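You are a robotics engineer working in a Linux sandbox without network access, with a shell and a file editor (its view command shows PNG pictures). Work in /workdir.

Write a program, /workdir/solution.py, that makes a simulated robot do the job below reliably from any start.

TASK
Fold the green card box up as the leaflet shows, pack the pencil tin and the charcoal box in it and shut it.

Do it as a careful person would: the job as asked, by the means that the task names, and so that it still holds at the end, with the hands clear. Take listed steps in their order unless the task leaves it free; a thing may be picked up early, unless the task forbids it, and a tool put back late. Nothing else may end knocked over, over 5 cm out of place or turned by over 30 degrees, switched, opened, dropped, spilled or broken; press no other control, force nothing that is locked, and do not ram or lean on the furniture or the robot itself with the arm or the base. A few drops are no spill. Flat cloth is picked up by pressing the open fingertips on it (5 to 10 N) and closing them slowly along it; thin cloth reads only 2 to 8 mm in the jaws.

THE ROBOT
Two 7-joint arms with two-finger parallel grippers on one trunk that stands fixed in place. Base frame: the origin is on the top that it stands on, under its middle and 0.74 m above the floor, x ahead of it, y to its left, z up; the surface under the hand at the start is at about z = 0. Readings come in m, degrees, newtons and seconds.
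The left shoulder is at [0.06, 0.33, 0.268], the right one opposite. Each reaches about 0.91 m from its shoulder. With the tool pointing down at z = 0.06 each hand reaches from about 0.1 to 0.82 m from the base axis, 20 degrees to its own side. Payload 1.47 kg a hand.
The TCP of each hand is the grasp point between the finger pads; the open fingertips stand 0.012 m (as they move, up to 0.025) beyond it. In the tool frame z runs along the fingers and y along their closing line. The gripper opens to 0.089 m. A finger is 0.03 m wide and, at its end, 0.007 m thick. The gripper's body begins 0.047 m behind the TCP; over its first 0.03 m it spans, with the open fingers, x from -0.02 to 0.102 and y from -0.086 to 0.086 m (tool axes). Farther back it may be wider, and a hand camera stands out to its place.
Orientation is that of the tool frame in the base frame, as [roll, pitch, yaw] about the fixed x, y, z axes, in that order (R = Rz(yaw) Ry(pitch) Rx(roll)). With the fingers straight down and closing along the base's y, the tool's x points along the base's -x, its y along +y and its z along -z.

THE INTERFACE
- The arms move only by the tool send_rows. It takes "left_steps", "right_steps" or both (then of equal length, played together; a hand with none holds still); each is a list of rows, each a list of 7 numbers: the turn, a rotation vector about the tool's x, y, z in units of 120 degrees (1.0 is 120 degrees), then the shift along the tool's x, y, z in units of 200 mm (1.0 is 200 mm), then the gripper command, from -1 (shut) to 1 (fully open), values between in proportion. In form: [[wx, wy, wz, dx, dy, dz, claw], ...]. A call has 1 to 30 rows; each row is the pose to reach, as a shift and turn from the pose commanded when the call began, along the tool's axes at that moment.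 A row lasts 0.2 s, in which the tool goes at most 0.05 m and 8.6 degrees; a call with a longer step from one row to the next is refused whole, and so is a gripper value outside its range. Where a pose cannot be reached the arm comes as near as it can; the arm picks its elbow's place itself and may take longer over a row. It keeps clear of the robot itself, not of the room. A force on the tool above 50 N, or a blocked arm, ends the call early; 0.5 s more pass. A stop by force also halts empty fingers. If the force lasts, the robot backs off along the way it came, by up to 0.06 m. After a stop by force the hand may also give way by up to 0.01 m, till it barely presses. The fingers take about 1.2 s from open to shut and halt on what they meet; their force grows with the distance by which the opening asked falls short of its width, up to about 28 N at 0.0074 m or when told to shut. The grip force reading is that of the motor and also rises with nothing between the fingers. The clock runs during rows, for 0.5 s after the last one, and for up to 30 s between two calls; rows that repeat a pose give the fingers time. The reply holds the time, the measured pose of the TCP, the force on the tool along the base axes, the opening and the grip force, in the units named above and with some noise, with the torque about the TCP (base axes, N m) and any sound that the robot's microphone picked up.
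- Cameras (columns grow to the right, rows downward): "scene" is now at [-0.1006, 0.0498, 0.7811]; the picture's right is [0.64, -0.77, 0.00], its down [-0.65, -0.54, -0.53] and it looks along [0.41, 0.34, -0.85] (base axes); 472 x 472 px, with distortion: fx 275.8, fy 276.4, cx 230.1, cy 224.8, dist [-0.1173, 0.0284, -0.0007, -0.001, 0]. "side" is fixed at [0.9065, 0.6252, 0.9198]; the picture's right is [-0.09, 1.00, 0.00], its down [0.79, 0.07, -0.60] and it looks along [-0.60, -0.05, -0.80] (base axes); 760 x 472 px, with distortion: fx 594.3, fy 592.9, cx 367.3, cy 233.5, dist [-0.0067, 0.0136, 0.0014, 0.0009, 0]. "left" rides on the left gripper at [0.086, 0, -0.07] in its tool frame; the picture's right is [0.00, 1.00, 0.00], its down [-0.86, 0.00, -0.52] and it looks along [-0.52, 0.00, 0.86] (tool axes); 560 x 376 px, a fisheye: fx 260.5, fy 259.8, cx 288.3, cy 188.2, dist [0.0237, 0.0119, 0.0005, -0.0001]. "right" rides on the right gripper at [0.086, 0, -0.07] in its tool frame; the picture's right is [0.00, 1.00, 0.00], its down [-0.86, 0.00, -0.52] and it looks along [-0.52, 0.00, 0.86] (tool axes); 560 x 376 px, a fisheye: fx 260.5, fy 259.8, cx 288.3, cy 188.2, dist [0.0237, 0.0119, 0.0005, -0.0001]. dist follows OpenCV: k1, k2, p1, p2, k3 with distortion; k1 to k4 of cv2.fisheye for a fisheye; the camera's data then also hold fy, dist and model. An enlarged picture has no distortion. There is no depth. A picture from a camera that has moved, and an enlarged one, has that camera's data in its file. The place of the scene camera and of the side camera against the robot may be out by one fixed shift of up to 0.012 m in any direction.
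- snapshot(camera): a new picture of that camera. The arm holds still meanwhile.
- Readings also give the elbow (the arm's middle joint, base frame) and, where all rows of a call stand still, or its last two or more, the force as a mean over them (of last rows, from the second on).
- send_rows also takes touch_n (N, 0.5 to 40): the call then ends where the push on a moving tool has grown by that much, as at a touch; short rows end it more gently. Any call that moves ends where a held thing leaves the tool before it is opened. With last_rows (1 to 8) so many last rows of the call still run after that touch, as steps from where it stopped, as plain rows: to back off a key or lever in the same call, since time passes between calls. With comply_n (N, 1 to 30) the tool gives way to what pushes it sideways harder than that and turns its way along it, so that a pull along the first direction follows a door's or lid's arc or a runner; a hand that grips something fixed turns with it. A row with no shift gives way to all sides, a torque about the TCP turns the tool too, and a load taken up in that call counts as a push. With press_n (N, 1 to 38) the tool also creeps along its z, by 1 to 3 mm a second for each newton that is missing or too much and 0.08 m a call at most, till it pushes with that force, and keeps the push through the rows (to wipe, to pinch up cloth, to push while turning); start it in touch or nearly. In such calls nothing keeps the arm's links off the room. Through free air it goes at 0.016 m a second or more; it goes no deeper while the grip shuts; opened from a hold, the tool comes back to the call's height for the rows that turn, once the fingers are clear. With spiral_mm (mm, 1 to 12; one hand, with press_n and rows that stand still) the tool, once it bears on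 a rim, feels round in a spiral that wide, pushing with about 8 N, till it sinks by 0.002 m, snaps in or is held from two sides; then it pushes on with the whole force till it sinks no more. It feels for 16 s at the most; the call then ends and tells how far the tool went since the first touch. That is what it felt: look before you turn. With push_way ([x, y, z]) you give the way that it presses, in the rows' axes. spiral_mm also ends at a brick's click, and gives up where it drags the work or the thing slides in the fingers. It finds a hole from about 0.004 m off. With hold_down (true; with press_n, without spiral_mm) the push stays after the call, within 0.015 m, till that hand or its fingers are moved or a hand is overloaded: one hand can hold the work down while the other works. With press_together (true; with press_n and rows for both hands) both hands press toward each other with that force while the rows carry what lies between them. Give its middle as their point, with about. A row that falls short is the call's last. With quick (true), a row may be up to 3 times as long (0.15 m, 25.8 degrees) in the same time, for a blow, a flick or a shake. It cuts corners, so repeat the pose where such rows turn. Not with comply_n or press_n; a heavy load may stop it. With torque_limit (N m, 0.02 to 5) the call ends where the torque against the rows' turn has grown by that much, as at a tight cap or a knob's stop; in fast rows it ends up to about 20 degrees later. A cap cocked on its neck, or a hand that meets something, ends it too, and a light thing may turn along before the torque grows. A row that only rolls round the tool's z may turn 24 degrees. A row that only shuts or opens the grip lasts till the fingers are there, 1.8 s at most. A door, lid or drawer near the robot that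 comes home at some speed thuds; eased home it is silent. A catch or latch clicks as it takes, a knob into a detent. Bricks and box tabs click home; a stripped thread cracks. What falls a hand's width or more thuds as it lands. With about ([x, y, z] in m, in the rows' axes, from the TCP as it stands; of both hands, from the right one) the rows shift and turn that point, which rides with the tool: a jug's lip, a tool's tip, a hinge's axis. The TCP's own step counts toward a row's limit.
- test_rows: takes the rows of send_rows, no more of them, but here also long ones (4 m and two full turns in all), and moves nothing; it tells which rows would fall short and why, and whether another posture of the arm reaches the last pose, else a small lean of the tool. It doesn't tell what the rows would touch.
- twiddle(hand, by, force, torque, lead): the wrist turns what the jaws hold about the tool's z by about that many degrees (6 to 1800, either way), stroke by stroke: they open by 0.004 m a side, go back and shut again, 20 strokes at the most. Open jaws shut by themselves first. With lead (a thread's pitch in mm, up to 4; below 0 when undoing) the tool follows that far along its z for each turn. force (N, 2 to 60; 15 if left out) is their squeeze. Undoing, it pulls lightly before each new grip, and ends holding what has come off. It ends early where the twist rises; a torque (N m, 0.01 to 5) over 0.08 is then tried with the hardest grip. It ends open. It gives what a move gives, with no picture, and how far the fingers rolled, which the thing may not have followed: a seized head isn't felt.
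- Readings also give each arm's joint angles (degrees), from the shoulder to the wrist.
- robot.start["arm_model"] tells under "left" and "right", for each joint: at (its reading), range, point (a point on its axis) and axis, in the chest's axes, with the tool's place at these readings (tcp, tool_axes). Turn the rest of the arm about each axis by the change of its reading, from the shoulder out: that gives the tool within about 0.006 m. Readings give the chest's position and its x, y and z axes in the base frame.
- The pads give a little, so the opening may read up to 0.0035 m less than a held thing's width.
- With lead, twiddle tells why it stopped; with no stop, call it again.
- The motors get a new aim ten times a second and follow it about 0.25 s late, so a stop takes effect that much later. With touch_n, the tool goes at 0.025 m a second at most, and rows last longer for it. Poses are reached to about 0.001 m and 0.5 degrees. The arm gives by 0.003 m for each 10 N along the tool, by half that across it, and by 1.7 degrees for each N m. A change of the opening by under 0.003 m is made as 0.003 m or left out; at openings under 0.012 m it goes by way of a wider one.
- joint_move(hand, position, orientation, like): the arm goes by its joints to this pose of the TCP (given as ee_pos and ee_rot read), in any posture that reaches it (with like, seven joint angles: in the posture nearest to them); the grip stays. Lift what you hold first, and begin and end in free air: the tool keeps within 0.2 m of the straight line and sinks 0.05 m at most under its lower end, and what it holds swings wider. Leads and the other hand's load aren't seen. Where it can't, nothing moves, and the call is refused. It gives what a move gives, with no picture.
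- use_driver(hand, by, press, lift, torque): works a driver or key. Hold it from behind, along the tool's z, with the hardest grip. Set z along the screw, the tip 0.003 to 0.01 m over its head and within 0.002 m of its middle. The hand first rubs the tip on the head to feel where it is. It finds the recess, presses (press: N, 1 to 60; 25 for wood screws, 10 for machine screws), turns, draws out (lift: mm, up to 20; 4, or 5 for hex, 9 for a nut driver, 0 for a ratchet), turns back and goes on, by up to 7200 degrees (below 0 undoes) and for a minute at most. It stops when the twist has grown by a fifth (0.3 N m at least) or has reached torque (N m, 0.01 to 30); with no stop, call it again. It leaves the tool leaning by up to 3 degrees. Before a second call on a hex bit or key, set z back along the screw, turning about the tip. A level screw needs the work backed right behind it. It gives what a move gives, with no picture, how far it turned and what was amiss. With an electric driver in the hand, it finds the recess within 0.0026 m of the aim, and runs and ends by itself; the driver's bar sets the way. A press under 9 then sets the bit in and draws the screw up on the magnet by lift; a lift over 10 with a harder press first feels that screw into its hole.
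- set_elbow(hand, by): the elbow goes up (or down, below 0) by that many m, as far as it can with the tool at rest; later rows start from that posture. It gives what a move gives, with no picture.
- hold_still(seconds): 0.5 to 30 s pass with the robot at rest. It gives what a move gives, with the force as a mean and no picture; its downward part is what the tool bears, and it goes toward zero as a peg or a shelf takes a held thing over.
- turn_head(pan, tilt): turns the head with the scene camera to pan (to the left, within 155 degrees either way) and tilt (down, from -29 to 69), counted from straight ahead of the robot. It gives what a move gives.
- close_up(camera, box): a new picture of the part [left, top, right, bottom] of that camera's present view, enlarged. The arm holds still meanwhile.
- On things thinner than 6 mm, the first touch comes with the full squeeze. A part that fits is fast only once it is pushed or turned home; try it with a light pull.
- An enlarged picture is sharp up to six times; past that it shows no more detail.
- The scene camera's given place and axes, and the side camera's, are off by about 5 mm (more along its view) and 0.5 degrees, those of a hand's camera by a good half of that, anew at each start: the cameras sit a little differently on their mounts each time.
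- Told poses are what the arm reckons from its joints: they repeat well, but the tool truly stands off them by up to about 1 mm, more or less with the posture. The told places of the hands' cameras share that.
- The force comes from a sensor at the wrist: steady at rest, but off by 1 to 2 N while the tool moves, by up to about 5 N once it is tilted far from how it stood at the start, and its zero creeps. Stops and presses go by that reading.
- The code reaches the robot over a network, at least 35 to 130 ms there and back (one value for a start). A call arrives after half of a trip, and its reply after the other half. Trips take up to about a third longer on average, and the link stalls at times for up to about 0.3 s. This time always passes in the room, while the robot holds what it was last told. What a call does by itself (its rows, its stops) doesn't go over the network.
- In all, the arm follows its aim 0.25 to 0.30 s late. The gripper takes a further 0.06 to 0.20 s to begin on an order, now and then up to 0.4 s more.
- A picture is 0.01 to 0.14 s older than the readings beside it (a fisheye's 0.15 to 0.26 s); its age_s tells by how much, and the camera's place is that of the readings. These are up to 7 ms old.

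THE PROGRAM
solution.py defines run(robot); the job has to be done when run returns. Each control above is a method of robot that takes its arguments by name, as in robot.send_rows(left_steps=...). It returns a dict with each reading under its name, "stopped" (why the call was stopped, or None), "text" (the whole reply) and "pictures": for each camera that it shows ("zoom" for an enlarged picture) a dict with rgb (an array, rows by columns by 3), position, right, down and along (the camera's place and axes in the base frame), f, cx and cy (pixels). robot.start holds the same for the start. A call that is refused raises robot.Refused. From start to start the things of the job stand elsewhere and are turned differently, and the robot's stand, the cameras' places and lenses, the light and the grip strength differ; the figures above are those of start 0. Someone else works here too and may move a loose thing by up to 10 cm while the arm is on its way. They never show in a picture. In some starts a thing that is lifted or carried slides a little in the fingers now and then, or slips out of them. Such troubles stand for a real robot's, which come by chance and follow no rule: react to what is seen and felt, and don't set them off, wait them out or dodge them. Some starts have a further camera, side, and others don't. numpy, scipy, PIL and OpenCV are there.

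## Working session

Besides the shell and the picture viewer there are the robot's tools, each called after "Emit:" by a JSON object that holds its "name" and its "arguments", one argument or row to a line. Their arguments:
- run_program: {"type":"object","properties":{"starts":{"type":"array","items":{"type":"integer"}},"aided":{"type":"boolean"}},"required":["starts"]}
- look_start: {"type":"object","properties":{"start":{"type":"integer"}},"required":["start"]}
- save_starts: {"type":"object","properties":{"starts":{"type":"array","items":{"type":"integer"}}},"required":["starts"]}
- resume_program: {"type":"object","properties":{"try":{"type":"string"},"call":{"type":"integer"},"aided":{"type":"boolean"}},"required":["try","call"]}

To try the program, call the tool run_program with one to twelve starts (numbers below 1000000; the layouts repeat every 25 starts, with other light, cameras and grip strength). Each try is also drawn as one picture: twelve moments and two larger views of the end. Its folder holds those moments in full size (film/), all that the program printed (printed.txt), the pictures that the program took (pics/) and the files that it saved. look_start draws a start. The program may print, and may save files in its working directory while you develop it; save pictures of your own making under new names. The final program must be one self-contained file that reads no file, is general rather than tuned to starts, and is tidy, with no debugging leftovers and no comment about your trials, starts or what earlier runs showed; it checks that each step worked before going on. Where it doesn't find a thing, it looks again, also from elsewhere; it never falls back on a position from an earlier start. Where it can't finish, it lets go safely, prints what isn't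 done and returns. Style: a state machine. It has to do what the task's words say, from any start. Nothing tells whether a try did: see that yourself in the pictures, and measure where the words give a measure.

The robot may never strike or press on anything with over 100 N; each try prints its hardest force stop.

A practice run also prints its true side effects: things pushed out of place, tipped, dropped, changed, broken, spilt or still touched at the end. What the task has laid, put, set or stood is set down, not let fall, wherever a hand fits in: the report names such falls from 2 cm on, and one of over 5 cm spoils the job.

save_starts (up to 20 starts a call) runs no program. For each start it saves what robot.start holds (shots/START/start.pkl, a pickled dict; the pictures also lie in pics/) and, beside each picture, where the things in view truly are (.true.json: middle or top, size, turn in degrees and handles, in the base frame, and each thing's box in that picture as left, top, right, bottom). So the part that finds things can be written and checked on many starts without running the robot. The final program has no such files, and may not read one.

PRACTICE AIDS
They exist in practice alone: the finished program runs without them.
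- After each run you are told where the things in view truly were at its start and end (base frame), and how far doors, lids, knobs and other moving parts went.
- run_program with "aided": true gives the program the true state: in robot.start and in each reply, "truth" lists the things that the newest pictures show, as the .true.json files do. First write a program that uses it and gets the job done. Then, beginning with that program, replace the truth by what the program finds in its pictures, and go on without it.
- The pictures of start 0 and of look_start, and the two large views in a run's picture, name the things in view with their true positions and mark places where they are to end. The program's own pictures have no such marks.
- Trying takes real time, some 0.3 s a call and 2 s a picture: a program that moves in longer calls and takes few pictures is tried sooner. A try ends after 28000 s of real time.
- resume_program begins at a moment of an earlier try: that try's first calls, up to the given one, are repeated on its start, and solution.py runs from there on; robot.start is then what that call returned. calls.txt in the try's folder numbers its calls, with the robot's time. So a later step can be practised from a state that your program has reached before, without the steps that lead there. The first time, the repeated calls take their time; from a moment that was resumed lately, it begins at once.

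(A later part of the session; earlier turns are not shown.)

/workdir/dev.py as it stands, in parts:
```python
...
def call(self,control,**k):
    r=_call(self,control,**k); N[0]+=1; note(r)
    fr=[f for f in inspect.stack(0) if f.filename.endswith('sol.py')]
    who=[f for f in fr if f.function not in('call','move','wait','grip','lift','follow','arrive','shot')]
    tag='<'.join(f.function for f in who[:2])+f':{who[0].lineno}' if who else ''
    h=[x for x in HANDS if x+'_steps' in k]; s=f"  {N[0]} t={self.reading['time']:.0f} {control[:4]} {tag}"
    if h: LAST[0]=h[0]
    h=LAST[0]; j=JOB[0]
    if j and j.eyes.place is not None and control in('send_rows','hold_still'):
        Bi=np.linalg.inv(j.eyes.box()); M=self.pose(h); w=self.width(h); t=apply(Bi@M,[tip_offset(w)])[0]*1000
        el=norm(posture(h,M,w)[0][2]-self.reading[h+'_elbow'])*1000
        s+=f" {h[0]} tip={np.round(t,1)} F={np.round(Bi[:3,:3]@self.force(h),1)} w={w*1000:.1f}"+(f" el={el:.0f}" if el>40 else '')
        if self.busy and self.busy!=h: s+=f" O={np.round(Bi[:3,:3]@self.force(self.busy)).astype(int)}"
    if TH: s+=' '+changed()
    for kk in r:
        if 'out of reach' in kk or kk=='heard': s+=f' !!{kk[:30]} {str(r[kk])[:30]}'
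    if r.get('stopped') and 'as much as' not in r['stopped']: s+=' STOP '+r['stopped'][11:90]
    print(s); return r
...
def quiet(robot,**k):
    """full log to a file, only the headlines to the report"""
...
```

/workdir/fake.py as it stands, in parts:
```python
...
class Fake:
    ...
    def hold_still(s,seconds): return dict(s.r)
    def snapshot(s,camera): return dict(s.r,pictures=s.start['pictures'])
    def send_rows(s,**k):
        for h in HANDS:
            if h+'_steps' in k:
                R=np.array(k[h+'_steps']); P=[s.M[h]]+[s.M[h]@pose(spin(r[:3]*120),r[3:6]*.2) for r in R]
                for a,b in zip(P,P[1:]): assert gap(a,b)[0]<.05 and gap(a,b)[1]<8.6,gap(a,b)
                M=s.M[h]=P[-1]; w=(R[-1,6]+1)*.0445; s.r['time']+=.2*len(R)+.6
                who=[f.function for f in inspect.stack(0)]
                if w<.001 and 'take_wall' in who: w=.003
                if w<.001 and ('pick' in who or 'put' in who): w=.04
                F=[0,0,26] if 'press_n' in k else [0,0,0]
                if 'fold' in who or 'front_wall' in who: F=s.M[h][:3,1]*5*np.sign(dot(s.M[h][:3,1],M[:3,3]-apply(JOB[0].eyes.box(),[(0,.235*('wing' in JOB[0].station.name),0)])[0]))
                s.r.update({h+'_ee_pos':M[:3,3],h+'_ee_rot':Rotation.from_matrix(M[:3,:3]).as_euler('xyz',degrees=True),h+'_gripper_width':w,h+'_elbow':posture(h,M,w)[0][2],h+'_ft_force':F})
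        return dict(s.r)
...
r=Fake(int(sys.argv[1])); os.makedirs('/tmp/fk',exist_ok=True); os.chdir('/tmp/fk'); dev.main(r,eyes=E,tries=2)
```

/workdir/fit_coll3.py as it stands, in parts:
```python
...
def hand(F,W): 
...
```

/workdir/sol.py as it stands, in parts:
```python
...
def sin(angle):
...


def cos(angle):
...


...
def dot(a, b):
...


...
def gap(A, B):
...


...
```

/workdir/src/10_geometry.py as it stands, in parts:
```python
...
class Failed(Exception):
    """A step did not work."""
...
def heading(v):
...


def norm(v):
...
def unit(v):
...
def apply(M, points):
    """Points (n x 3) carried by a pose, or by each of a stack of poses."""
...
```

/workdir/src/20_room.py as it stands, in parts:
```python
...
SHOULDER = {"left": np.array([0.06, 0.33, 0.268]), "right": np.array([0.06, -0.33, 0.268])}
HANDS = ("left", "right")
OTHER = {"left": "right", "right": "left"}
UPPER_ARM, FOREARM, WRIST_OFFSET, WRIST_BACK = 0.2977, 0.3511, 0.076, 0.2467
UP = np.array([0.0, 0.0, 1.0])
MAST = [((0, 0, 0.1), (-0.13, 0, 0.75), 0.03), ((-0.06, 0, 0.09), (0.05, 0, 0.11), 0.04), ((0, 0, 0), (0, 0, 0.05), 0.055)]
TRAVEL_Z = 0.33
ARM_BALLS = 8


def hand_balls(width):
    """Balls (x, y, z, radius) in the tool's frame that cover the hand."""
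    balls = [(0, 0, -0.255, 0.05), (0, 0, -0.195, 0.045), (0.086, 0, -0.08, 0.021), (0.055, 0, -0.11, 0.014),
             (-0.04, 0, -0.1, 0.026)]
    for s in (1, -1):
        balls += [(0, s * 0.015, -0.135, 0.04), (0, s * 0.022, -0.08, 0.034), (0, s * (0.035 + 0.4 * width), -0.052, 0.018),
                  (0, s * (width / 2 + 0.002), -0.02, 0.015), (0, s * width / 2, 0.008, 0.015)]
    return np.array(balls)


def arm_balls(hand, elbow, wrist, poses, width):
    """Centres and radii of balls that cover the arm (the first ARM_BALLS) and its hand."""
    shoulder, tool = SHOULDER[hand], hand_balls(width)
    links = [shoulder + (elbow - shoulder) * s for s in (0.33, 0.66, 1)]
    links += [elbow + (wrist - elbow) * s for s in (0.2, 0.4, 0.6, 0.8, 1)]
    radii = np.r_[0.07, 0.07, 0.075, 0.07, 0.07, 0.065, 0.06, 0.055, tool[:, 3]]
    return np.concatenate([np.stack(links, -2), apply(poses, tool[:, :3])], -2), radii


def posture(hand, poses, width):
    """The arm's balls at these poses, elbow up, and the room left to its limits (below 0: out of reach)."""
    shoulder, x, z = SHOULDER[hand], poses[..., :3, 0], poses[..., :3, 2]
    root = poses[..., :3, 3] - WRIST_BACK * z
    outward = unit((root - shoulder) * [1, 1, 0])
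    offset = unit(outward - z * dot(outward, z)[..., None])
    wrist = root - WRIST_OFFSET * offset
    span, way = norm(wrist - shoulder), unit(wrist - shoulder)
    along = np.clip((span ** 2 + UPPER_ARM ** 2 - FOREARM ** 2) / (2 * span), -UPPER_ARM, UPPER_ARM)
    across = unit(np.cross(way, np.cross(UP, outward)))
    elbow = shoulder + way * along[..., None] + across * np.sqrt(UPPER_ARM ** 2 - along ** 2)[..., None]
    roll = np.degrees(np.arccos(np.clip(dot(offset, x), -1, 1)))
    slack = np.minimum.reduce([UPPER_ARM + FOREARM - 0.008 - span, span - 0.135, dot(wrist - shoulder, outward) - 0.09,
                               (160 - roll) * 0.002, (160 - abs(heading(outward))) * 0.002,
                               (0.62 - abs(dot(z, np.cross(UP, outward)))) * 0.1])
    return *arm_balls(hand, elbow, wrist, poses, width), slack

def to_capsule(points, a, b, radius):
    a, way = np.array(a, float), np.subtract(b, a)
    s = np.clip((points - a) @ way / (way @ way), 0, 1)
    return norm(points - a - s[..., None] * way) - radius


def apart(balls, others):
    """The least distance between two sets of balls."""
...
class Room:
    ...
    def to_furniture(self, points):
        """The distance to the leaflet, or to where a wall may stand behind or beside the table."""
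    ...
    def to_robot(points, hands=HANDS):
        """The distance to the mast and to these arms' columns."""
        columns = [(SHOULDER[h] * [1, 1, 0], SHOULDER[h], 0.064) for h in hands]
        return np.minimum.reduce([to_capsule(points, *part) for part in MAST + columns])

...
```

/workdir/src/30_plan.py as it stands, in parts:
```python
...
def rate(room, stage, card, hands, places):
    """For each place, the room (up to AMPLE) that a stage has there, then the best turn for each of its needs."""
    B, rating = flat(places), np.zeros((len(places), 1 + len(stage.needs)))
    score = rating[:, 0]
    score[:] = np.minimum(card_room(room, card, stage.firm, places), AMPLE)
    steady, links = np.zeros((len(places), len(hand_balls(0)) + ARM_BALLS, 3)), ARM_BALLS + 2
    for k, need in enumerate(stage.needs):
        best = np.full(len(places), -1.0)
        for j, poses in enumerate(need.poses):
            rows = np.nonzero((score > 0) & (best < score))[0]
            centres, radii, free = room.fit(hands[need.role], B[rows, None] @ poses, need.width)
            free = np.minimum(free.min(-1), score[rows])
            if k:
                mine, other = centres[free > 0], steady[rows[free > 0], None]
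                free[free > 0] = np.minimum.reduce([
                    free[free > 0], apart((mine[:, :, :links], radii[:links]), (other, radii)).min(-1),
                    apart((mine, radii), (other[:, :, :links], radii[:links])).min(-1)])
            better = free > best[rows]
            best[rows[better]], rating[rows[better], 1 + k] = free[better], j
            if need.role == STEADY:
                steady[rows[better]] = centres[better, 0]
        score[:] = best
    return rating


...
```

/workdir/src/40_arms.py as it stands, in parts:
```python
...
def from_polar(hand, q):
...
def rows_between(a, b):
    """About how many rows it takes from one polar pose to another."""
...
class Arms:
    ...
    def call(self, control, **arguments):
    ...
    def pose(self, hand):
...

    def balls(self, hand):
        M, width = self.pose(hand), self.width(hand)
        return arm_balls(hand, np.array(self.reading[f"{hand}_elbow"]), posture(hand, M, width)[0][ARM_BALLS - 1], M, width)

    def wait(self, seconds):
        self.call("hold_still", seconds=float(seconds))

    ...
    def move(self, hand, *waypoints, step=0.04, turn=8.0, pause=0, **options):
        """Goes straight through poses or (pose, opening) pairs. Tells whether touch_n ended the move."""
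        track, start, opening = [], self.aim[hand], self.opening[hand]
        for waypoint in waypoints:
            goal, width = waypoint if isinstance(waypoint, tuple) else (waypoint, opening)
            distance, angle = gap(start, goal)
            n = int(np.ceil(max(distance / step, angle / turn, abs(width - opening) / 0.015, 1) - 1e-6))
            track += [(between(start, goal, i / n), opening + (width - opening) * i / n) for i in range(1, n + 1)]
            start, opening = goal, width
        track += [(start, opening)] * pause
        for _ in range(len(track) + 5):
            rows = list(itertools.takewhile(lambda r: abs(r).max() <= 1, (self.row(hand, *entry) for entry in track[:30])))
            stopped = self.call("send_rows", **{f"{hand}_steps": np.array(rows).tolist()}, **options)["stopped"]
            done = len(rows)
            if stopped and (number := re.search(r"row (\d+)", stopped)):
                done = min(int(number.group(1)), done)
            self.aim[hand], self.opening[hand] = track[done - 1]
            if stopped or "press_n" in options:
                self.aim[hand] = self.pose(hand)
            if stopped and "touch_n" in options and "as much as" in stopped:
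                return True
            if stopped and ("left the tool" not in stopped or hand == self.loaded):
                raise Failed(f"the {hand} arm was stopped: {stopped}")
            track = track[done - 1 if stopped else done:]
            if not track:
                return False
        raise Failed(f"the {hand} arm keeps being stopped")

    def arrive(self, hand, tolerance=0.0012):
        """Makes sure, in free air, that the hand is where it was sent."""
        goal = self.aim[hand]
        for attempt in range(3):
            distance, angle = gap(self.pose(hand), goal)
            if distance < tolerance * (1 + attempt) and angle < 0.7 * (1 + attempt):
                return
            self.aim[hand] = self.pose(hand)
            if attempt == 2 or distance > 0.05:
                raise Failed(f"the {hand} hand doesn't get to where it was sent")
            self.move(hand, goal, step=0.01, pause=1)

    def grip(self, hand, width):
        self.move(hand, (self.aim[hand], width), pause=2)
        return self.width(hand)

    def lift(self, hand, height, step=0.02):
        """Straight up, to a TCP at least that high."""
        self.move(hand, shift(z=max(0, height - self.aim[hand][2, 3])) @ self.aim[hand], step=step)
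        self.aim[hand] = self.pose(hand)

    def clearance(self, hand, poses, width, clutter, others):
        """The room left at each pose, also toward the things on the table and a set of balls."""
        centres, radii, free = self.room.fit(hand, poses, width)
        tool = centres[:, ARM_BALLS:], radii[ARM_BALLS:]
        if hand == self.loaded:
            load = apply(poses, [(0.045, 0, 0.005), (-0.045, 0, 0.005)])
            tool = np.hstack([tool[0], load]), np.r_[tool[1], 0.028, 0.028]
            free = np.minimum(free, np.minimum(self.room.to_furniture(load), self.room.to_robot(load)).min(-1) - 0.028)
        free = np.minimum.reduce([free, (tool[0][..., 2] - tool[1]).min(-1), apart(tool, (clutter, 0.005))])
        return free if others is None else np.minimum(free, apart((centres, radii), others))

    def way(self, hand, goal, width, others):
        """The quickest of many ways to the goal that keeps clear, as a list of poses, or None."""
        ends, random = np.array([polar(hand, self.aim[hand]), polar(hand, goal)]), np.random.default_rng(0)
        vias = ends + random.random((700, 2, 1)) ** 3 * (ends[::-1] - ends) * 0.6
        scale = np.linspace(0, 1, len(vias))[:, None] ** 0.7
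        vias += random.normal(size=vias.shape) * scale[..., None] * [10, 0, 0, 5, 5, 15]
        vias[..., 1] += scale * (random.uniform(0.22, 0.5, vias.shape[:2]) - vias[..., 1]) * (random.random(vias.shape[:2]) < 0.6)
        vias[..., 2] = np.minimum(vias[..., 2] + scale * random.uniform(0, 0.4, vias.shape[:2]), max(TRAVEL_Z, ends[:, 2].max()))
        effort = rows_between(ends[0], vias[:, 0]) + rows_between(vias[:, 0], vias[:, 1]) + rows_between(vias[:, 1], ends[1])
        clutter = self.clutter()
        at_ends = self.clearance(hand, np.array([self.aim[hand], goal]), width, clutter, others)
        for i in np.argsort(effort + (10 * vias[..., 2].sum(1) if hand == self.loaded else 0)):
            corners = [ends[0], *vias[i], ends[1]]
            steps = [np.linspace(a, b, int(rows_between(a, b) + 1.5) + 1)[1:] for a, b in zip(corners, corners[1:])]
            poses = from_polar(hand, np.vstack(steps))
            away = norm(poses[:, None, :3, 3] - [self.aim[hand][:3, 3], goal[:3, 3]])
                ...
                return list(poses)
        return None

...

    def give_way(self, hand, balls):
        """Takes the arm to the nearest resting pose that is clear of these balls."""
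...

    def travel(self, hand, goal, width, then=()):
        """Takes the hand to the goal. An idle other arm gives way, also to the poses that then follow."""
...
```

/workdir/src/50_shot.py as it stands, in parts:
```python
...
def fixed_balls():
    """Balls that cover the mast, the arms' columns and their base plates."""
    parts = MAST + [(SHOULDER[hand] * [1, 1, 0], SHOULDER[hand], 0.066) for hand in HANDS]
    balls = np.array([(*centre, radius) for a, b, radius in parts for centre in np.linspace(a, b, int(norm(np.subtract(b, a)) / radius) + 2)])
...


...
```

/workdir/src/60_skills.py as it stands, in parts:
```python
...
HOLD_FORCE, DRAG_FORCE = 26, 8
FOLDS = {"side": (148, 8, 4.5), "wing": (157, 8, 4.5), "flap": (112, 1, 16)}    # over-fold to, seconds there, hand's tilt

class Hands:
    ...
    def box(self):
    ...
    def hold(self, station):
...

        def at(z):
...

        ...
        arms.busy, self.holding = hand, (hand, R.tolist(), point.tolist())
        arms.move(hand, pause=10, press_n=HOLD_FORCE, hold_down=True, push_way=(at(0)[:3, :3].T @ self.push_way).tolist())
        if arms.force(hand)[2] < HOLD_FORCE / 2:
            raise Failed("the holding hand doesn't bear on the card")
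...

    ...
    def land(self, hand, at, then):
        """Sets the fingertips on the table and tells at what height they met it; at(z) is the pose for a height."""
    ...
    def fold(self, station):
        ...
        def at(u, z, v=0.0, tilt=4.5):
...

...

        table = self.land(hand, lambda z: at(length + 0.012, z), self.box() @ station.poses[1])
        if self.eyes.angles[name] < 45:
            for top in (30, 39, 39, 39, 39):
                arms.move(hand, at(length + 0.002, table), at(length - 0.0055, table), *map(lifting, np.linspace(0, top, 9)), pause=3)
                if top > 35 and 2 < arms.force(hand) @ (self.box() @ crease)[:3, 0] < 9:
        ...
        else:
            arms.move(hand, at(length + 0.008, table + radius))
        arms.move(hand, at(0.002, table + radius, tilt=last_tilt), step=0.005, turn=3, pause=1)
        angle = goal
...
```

```bash
cd /workdir
python3 - <<'E'
p='src/20_room.py'; s=open(p).read()
a=s.index('UPPER_ARM, FOREARM'); b=s.index('def to_capsule')
s=s[:a]+'''UP = np.array([0.0, 0.0, 1.0])
MAST = [((0, 0, 0.1), (-0.13, 0, 0.75), 0.03), ((-0.06, 0, 0.09), (0.05, 0, 0.11), 0.04), ((0, 0, 0), (0, 0, 0.05), 0.055)]
COLUMN = {hand: (SHOULDER[hand] * [1, 1, 0], SHOULDER[hand], 0.068) for hand in HANDS}
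TRAVEL_Z = 0.33

# The right arm: each joint's offset (across, along) from the one before, and balls (link, x, y, z, radius)
# that cover its links. The left arm is its mirror image.
JOINT_OFFSETS = ((0, 0), (0, 0), (0, 0), (0.0525, 0.293), (-0.0775, 0.3425), (0, 0), (-0.076, 0.2467))
JOINT_LIMITS = np.array([[-160, -110, -100, 0, -80, -60, -160], [160, 112, 100, 190, 80, 150, 160]])
MIRROR = {"right": np.ones(7), "left": np.array([-1, 1, -1, 1, -1, 1, -1])}
LINK_BALLS = np.array([
    (0, 0, 0, 0, 70), (0, 0, 76, 0, 61), (1, 0, 64, 100, 68), (1, 0, 0, 100, 55), (1, 7, 15, 182, 65), (2, 34, 14, 288, 72),
    (3, -34, -33, 50, 60), (3, -82, 6, 121, 56), (4, 10, 6, -158, 42), (4, 0, -25, -80, 38), (4, 6, -45, 9, 36),
    (4, 9, 23, 3, 34), (5, -48, 8, 8, 37), (5, -76, 0, -4, 41), (5, -76, 0, 49, 42)]) / [1, 1000, 1000, 1000, 1000]
UPPER_BALLS, LOWER_BALLS, ARM_BALLS = 4, 9, len(LINK_BALLS)


def hand_balls(width):
    """Balls (x, y, z, radius) in the tool's frame that cover the hand."""
    balls = [(0.086, 0, -0.08, 0.025), (0.055, 0, -0.11, 0.016), (-0.04, 0, -0.1, 0.026)]
    for s in (1, -1):
        balls += [(0, s * 0.015, -0.135, 0.04), (0, s * 0.022, -0.08, 0.034), (0, s * (0.035 + 0.4 * width), -0.052, 0.018),
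                  (0, s * (width / 2 + 0.002), -0.02, 0.015), (0, s * width / 2, 0.008, 0.015)]
    return np.array(balls)


def links(hand, joints):
    """For each link, its x, y and z axes and a point on its joint's axis (the TCP for the last)."""
    (x, y, z), point, frames = np.eye(3), SHOULDER[hand], np.zeros(joints.shape + (4, 3))
    angles = (joints + [0, 0, 0, 0, 0, 0, 180])[..., None]
    for k, (across, along) in enumerate(JOINT_OFFSETS):
        c, s, point = cos(angles[..., k, :]), sin(angles[..., k, :]), point + across * x + along * z
        x, y, z = (c * x - s * z, y, c * z + s * x) if k % 2 else (c * x + s * y, c * y - s * x, z)
        for row, vector in enumerate((x, y, z, point)):
            frames[..., k, row, :] = vector
    return frames


def elbow_up(hand, poses):
    """The joint angles with the whole arm in one upright plane; exact unless the fingers lean out of it."""
    upper, fore, x, z = np.hypot(*JOINT_OFFSETS[3]), np.hypot(*JOINT_OFFSETS[4]), poses[..., :3, 0], poses[..., :3, 2]
    root = poses[..., :3, 3] - JOINT_OFFSETS[6][1] * z - SHOULDER[hand]
    outward = unit(root * [1, 1, 0])
    lean = np.degrees(np.arctan2(dot(z, outward), -z[..., 2]))
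    far, high = dot(root, outward) + JOINT_OFFSETS[6][0] * cos(lean), root[..., 2] + JOINT_OFFSETS[6][0] * sin(lean)
    span = np.clip(np.hypot(far, high), 0.06, 0.648)
    pitch = np.degrees(np.arctan2(far, high) - np.arccos((span ** 2 + upper ** 2 - fore ** 2) / (2 * span * upper))) - 10.16
    bend = np.degrees(np.arccos((span ** 2 - upper ** 2 - fore ** 2) / (2 * fore * upper))) + 22.91
    offset = unit(np.cross(z, np.cross(UP, outward)))
    roll = np.degrees(np.arctan2(dot(np.cross(offset, x), z), dot(offset, x)))
    return np.stack([heading(outward), pitch, 0 * pitch, bend, 0 * pitch, 180 - lean - pitch - bend, roll], -1)


def solve(hand, poses, seed=None):
    """The joint angles for these poses that take the least turning from the seed."""
    seed = elbow_up(hand, poses) if seed is None else seed
    joints, goals = np.array(seed).reshape(-1, 7), np.swapaxes(poses, -1, -2).reshape(-1, 4, 4)[..., :3]
    rows = np.nonzero(joints[:, 3] > 30)[0]
    for _ in range(7):
        frames = links(hand, joints[rows])
        error = np.hstack([goals[rows, 3] - frames[:, 6, 3], 0.125 * np.cross(frames[:, 6, :3], goals[rows, :3]).sum(1)])
        rows, frames, error = (part[norm(error) > 0.001] for part in (rows, frames, error))
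        if not len(rows):
            break
        axes = frames[:, range(7), [2, 1, 2, 1, 2, 1, 2]]
        J = np.concatenate([np.cross(axes, frames[:, 6:, 3] - frames[:, :, 3]), 0.25 * axes], -1)
        step = np.degrees(J @ np.linalg.solve(np.swapaxes(J, 1, 2) @ J + 2e-4 * np.eye(6), error[..., None]))[..., 0]
        joints[rows] += step * np.minimum(1, 25 / norm(step))[:, None]
    return joints.reshape(seed.shape)


def posture(hand, poses, width, joints=None):
    """Centres and radii of the balls of the arm and its hand, and the room left to its limits (below 0: out of reach)."""
    joints = solve(hand, poses) if joints is None else joints
    frames, tool = links(hand, joints), hand_balls(width)
    local = np.c_[LINK_BALLS[:, 1:4] * [1, MIRROR[hand][0], 1], np.ones(ARM_BALLS)]
    centres = (local[:, None] @ frames[..., LINK_BALLS[:, 0].astype(int), :, :])[..., 0, :]
    span, miss = norm(frames[..., 4, 3, :] - SHOULDER[hand]), norm(frames[..., 6, 3, :] - poses[..., :3, 3])
    slack = np.minimum.reduce([0.641 - span, span - 0.135, 0.1 - 20 * miss,
                               0.002 * np.minimum(joints - JOINT_LIMITS[0], JOINT_LIMITS[1] - joints).min(-1)])
    return np.concatenate([centres, apply(poses, tool[:, :3])], -2), np.r_[LINK_BALLS[:, 4], tool[:, 3]], slack


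def some(balls, start, stop=None):
    return balls[0][..., start:stop, :], balls[1][start:stop]


'''+s[b:]
a=s.index('        columns = [(SHOULDER[h]')
s=s[:a]+'''        return np.minimum.reduce([to_capsule(points, *part) for part in MAST + [COLUMN[hand] for hand in hands]])

    def fit(self, hand, poses, width, joints=None):
        """The arm's balls at these poses, and the least room left to its limits, to itself and to the fixed things."""
        *balls, slack = posture(hand, poses, width, joints)
        centres, radii = some(balls, LOWER_BALLS)
        clear = (np.minimum(self.to_furniture(centres), self.to_robot(centres)) - radii).min(-1)
        elbow = (self.to_robot(balls[0][..., UPPER_BALLS:LOWER_BALLS, :], []) - balls[1][UPPER_BALLS:LOWER_BALLS]).min(-1)
        return *balls, np.minimum.reduce([slack, clear, elbow, apart((centres, radii), some(balls, 0, UPPER_BALLS)) + 0.005])

'''
open(p,'w').write(s)

p='src/30_plan.py'; s=open(p).read()
s=s.replace("    steady, links = np.zeros((len(places), len(hand_balls(0)) + ARM_BALLS, 3)), ARM_BALLS + 2\n","    steady = np.zeros((len(places), len(hand_balls(0)) + ARM_BALLS, 3))\n")
s=s.replace('''                mine, other = centres[free > 0], steady[rows[free > 0], None]
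                free[free > 0] = np.minimum.reduce([
                    free[free > 0], apart((mine[:, :, :links], radii[:links]), (other, radii)).min(-1),
                    apart((mine, radii), (other[:, :, :links], radii[:links])).min(-1)])
''','''                mine, other = (centres[free > 0], radii), (steady[rows[free > 0], None], radii)
                free[free > 0] = np.minimum.reduce([free[free > 0], apart(some(mine, 0, ARM_BALLS), other).min(-1),
                                                    apart(some(mine, ARM_BALLS), some(other, 0, ARM_BALLS)).min(-1)])
''')
s=s.replace("rows = np.nonzero((score > 0) & (best < score))[0]\n","rows = np.nonzero((score > 0) & (best < score) & in_reach)[0]\n")
s=s.replace("        best = np.full(len(places), -1.0)\n        for j, poses","        best = np.full(len(places), -1.0)\n        in_reach = norm(apply(B, need.points) - SHOULDER[hands[need.role]] * [1, 1, 0]).max(-1) < (0.75 if need.turns[0][2, 2] < -0.99 else 0.88)\n        for j, poses")
open(p,'w').write(s)

p='src/40_arms.py'; s=open(p).read()
a=s.index('    def balls(self, hand):'); b=s.index('    def wait(')
s=s[:a]+'''    def joints(self, hand):
        return np.array(self.reading[f"{hand}_joint angles"]) * MIRROR[hand]

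    def balls(self, hand):
        return posture(hand, self.pose(hand), self.width(hand), self.joints(hand))[:2]

'''+s[b:]
s=s.replace('''            stopped = self.call("send_rows", **{f"{hand}_steps": np.array(rows).tolist()}, **options)["stopped"]
            done = len(rows)
''','''            reply = self.call("send_rows", **{f"{hand}_steps": np.array(rows).tolist()}, **options)
            stopped, done = reply["stopped"], len(rows)
''')
s=s.replace('''            if stopped or "press_n" in options:
''','''            if any("out of reach" in key for key in reply) and gap(self.aim[hand], self.pose(hand))[0] > 0.006:
                stopped = stopped or "it falls short"
            if stopped or "press_n" in options:
''')
a=s.index('    def arrive('); b=s.index('    def grip(')
s=s[:a]+'''    def arrive(self, hand, tolerance=0.0012):
        """Makes sure, in free air, that the hand is where it was sent."""
        goal = self.aim[hand]
        for attempt in range(4):
            distance, angle = gap(self.pose(hand), goal)
            if distance < tolerance * max(1, attempt) and angle < 0.7 * max(1, attempt):
                return
            if attempt == 0:
                self.wait(0.5)
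                continue
            self.aim[hand] = self.pose(hand)
            if attempt == 3 or distance > 0.05:
                raise Failed(f"the {hand} hand doesn't get to where it was sent")
            self.move(hand, goal, step=0.01, pause=2)

    def straighten(self, hand):
        """Brings the elbow and the wrist back to the posture that the plans reckon with; the hand stays."""
        M, width = self.aim[hand], self.width(hand)
        joints = np.linspace(self.joints(hand), solve(hand, M), 6)
        poses = pose(M[:3, :3], links(hand, joints)[:, 6, 3])
        centres, radii, _ = posture(hand, poses, width, joints)
        if norm(centres[0] - centres[-1]).max() < 0.02 or norm(poses[:, :3, 3] - M[:3, 3]).max() > 0.02:
            return
        if apart((centres, radii), self.balls(OTHER[hand])).min() > 0.01 and self.room.fit(hand, M, width)[2] > 0:
            turn = Rotation.from_matrix(M[:3, :3]).as_euler("xyz", degrees=True)
            try:
                self.call("joint_move", hand=hand, position=M[:3, 3].tolist(), orientation=turn.tolist(),
                          like=(joints[-1] * MIRROR[hand]).tolist())
            except Failed:
                self.call("set_elbow", hand=hand, by=0.1)

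'''+s[b:]
s=s.replace('''    def clearance(self, hand, poses, width, clutter, others):''','''    def clearance(self, hand, poses, width, clutter, others, joints=None):''')
s=s.replace('''        centres, radii, free = self.room.fit(hand, poses, width)
        tool = centres[:, ARM_BALLS:], radii[ARM_BALLS:]
''','''        centres, radii, free = self.room.fit(hand, poses, width, joints)
        tool = some((centres, radii), ARM_BALLS)
''')
a=s.index('        effort = rows_between('); b=s.index('    def give_way(')
s=s[:a]+'''        erect = random.random(len(vias)) < scale[:, 0] / 2
        vias[erect, :, 3:] = ends[:, 3:] * [0.3, 0.3, 1]
        effort = rows_between(ends[0], vias[:, 0]) + rows_between(vias[:, 0], vias[:, 1]) + rows_between(vias[:, 1], ends[1])
        clutter, wanted = self.clutter(), solve(hand, goal)
        at_ends = self.clearance(hand, np.array([self.aim[hand], goal]), width, clutter, others, np.array([self.joints(hand), wanted]))
        for i in np.argsort(effort + (10 * vias[..., 2].sum(1) if hand == self.loaded else 0)):
            corners = [ends[0], *vias[i], ends[1]]
            steps = [np.linspace(a, b, int(rows_between(a, b) + 1.5) + 1)[1:] for a, b in zip(corners, corners[1:])]
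            poses = from_polar(hand, np.vstack(steps))
            away = norm(poses[:, None, :3, 3] - [self.aim[hand][:3, 3], goal[:3, 3]])
            needed = np.minimum(0.012, (at_ends - 0.003 + 0.1 * away).min(1))
            if (self.clearance(hand, poses[::2], width, clutter, others) < needed[::2] - 0.03).any():
                continue
            joints = np.array(list(itertools.accumulate(poses, lambda seed, M: solve(hand, M, seed), initial=self.joints(hand)))[1:])
            if abs(joints[-1] - wanted)[3:].max() < 35 and (self.clearance(hand, poses, width, clutter, others, joints) >= needed).all():
                return list(poses)
        return None

    def follow(self, hand, path, width):
        self.move(hand, *[(M, width) for M in path[:1]], *path[1:], step=0.025 if hand == self.loaded else 0.045, turn=8.4)
        self.straighten(hand)
        self.arrive(hand)

'''+s[b:]
open(p,'w').write(s)

p='src/50_shot.py'; s=open(p).read()
s=s.replace('parts = MAST + [(SHOULDER[hand] * [1, 1, 0], SHOULDER[hand], 0.066) for hand in HANDS]','parts = MAST + list(COLUMN.values())')
open(p,'w').write(s)

p='src/60_skills.py'; s=open(p).read()
s=s.replace('"side": (148, 8, 4.5)','"side": (152, 8, 4.5)')
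s=s.replace('''        table = self.land(hand, lambda z: at(length + 0.012, z), self.box() @ station.poses[1])
        if self.eyes.angles[name] < 45:
''','''        if self.eyes.angles[name] < 45:
            table = self.land(hand, lambda z: at(length + 0.012, z), self.box() @ station.poses[1])
''')
s=s.replace('''            arms.move(hand, at(length + 0.008, table + radius))
''','''            table, outside = 0.0007, length * cos(self.eyes.angles[name]) + 0.016
            arms.travel(hand, *at(outside, 0.085), self.box() @ station.poses[1])
            arms.move(hand, at(outside, table + radius), step=0.01)
''')
s=s.replace('''        arms.move(hand, pause=10, press_n=HOLD_FORCE, hold_down=True, push_way=(at(0)[:3, :3].T @ self.push_way).tolist())
''','''        force = HOLD_FORCE * min(1, (0.8 / norm((at(0)[:3, 3] - SHOULDER[hand])[:2])) ** 2.5)
        arms.move(hand, pause=10, press_n=force, hold_down=True, push_way=(at(0)[:3, :3].T @ self.push_way).tolist())
''')
open(p,'w').write(s)
p='dev.py'; s=open(p).read()
s=s.replace("el=norm(posture(h,M,w)[0][2]-self.reading[h+'_elbow'])*1000","el=norm(posture(h,M,w)[0]-self.balls(h)[0]).max()*1000")
s=s.replace("'follow','arrive','shot')","'follow','arrive','shot','straighten')")
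open(p,'w').write(s)
p='fake.py'; s=open(p).read()
s=s.replace("    def snapshot(","    def joint_move(s,hand,like,**k): s.r[hand+'_joint angles']=like; return dict(s.r)\n    def snapshot(")
s=s.replace("                M=s.M[h]=P[-1];","                q=np.array(s.r[h+'_joint angles'])*MIRROR[h]\n                for M in P: q=solve(h,M,q)\n                s.r[h+'_joint angles']=q*MIRROR[h]\n                M=s.M[h]=P[-1];")
open(p,'w').write(s)
E
./build.sh; export OMP_NUM_THREADS=1 OPENBLAS_NUM_THREADS=1; (time python3 fake.py 6 > /tmp/f6.txt 2>&1; grep '^#' /tmp/f6.txt | grep -v OK| cut -c1-170; tail -3 /tmp/f6.txt | cut -c1-200; grep -c ' join ' /tmp/f6.txt) & python3 p_test.py 0 2 6 7 10 13; wait
```

```text
0 (s32 t13 139) >(s36 t10 139) RSl!p LSl18 LBEl RBEl20 RFEl LFEl FWl13 >(s49 t6 146) LWl RWl >(s9 t17 -21) Fl BWl PTr CBr >(s12 t17 -43) Ll n=4 16s
2 (s25 t15 107) RSl >(s35 t14 137) LSl!p LBEl RBEl20 RFEl LFEl >(s34 t12 137) FWl >(s47 t14 137) LWl RWl18 >(s44 t16 162) Fr18 BWr18 PTl CBl >(s36 t21 162) Lr n=5 10s
6 (s25 t8 127) >(s24 t12 127) RSl >(s34 t16 134) LSl!p LBEl18 RBEl18 RFEl LFEl FWl12 >(s47 t18 134) RWl LWl19 >(s46 t13 157) Fr13 >(s37 t17 142) BWr18 PTl CBl >(s35 t19 142) Lr n=6 10s
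7 (s22 t15 133) >(s34 t15 133) RSl!p LSl LBEl RBEl18 RFEl LFEl FWl12 >(s47 t14 140) LWl RWl18 >(s47 t14 156) Fr13 >(s31 t7 163) BWr PTl CBl Lr n=4 7s
10 (s32 t12 168) RSl LSl LBEl >(s36 t16 168) RBEl RFEl LFEl FWl LWl15 >(s36 t16 176) RWl Fr17 BWr PTl CBl Lr14 n=2 5s
# 10 t=14 shift_box  [right side] v0 by left room=24 at (297,447,127.1) -> (317,417,127.1)
# 19 t=28 crease  [right side] v0 by left room=24 at (317,417,127.1)
# 43 t=73 clear pencil tin [left side] v0 by left room=24 at (317,417,127.1) -> (417,457,134.6)
# 58 t=100 shift_box  [left side] v0 by left room=24 at (317,417,127.1) -> (397,497,134.6)
# 69 t=121 crease  [left side] v0 by left room=24 at (397,497,134.6)
# 89 t=159 crease  [right back ear] v0 by left room=24 at (397,497,134.6)
# 113 t=199 crease  [left back ear] v0 by left room=24 at (397,497,134.6)
# 125 t=217 crease  [right front ear] v0 by left room=24 at (397,497,134.6)
# 142 t=246 crease  [left front ear] v0 by left room=24 at (397,497,134.6)
# 154 t=267 shift_box  [front wall] v0 by left room=24 at (397,497,134.6) -> (377,497,142.1)
# 162 t=284 crease  [front wall] v0 by left room=24 at (377,497,142.1)
# 194 t=348 shift_box  [right wing] v0 by left room=24 at (377,497,142.1) -> (517,537,134.6)
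# 205 t=370 crease  [right wing] v0 by left room=24 at (517,537,134.6)
# 225 t=408 crease  [left wing] v0 by left room=18 at (517,537,134.6)
# 240 t=437 shift_box  [flap] v0 by right room=13 at (517,537,134.6) -> (483,563,157.1)
# 250 t=456 crease  [flap] v0 by right room=13 at (483,563,157.1)
# 279 t=514 shift_box  [back wall] v0 by right room=20 at (483,563,157.1) -> (443,469,142.1)
# 289 t=534 crease  [back wall] v0 by right room=20 at (443,469,142.1)
# 307 t=571 pack  [pencil tin] v0 by left room=24 at (443,469,142.1)
# 324 t=609 pack  [charcoal box] v0 by left room=24 at (443,469,142.1)
# 339 t=637 pack  [charcoal box] v0 by left room=24 at (443,469,142.1)
# TROUBLE at 340 in pack: the left arm finds no clear way
# 347 t=645 pack  [charcoal box] v0 by left room=24 at (443,469,142.1)
# 366 t=683 shift_box  [lid] v0 by right room=24 at (443,469,142.1) -> (443,449,142.1)
# 374 t=696 crease  [lid] v0 by right room=24 at (443,449,142.1)
# END missing [] t=737 calls=394 wall=53
  393 t=736 send let_go<finish:1445 l tip=[ 47.4 -42.5  96.6] F=[0. 0. 0.] w=0.0 
  394 t=737 send let_go<finish:1445 r tip=[ -0.   15.3 132.6] F=[0. 0. 0.] w=0.0 
# END missing [] t=737 calls=394 wall=53
34
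13 (s24 t8 147) >(s31 t7 147) RSl18!p LSl18 >(s37 t10 140) LBEl RBEl RFEl LFEl >(s34 t10 140) FWl >(s48 t9 140) LWl RWl14 >(s14 t15 -48) Fl >(s20 t12 -3) BWl PTl19 CBl >(s21 t5 14) Ll n=7 17s
real	0m53.114s
user	0m49.555s
sys	0m2.821s
```

```bash
cd /workdir && cat > stub.py <<'E'
import sys; sys.path.insert(0,'/workdir')
import dev
def run(robot): dev.quiet(robot,eyes=dev.TrueEyes,tries=3)
E
cp stub.py solution.py; cat > lg.sh <<'E'
#!/bin/bash
# lg.sh run from to : calls of a log; lg.sh run : headlines
if [ -z "$2" ]; then grep '^#' /workdir/runs/$1/log.txt | sed 's/ room=/ r/; s/^# //' | cut -c1-130; else awk -v a=$2 -v b=$3 '{n=($1=="#")?last:$1; last=n; if(n>=a&&n<=b) print}' /workdir/runs/$1/log.txt | sed 's/  */ /g; s/ send / /; s/<crease//; s/\[ /[/g; s/ \]/]/g' | cut -c1-${4:-150}; fi
E
chmod +x lg.sh
```

```text
(no output)
```

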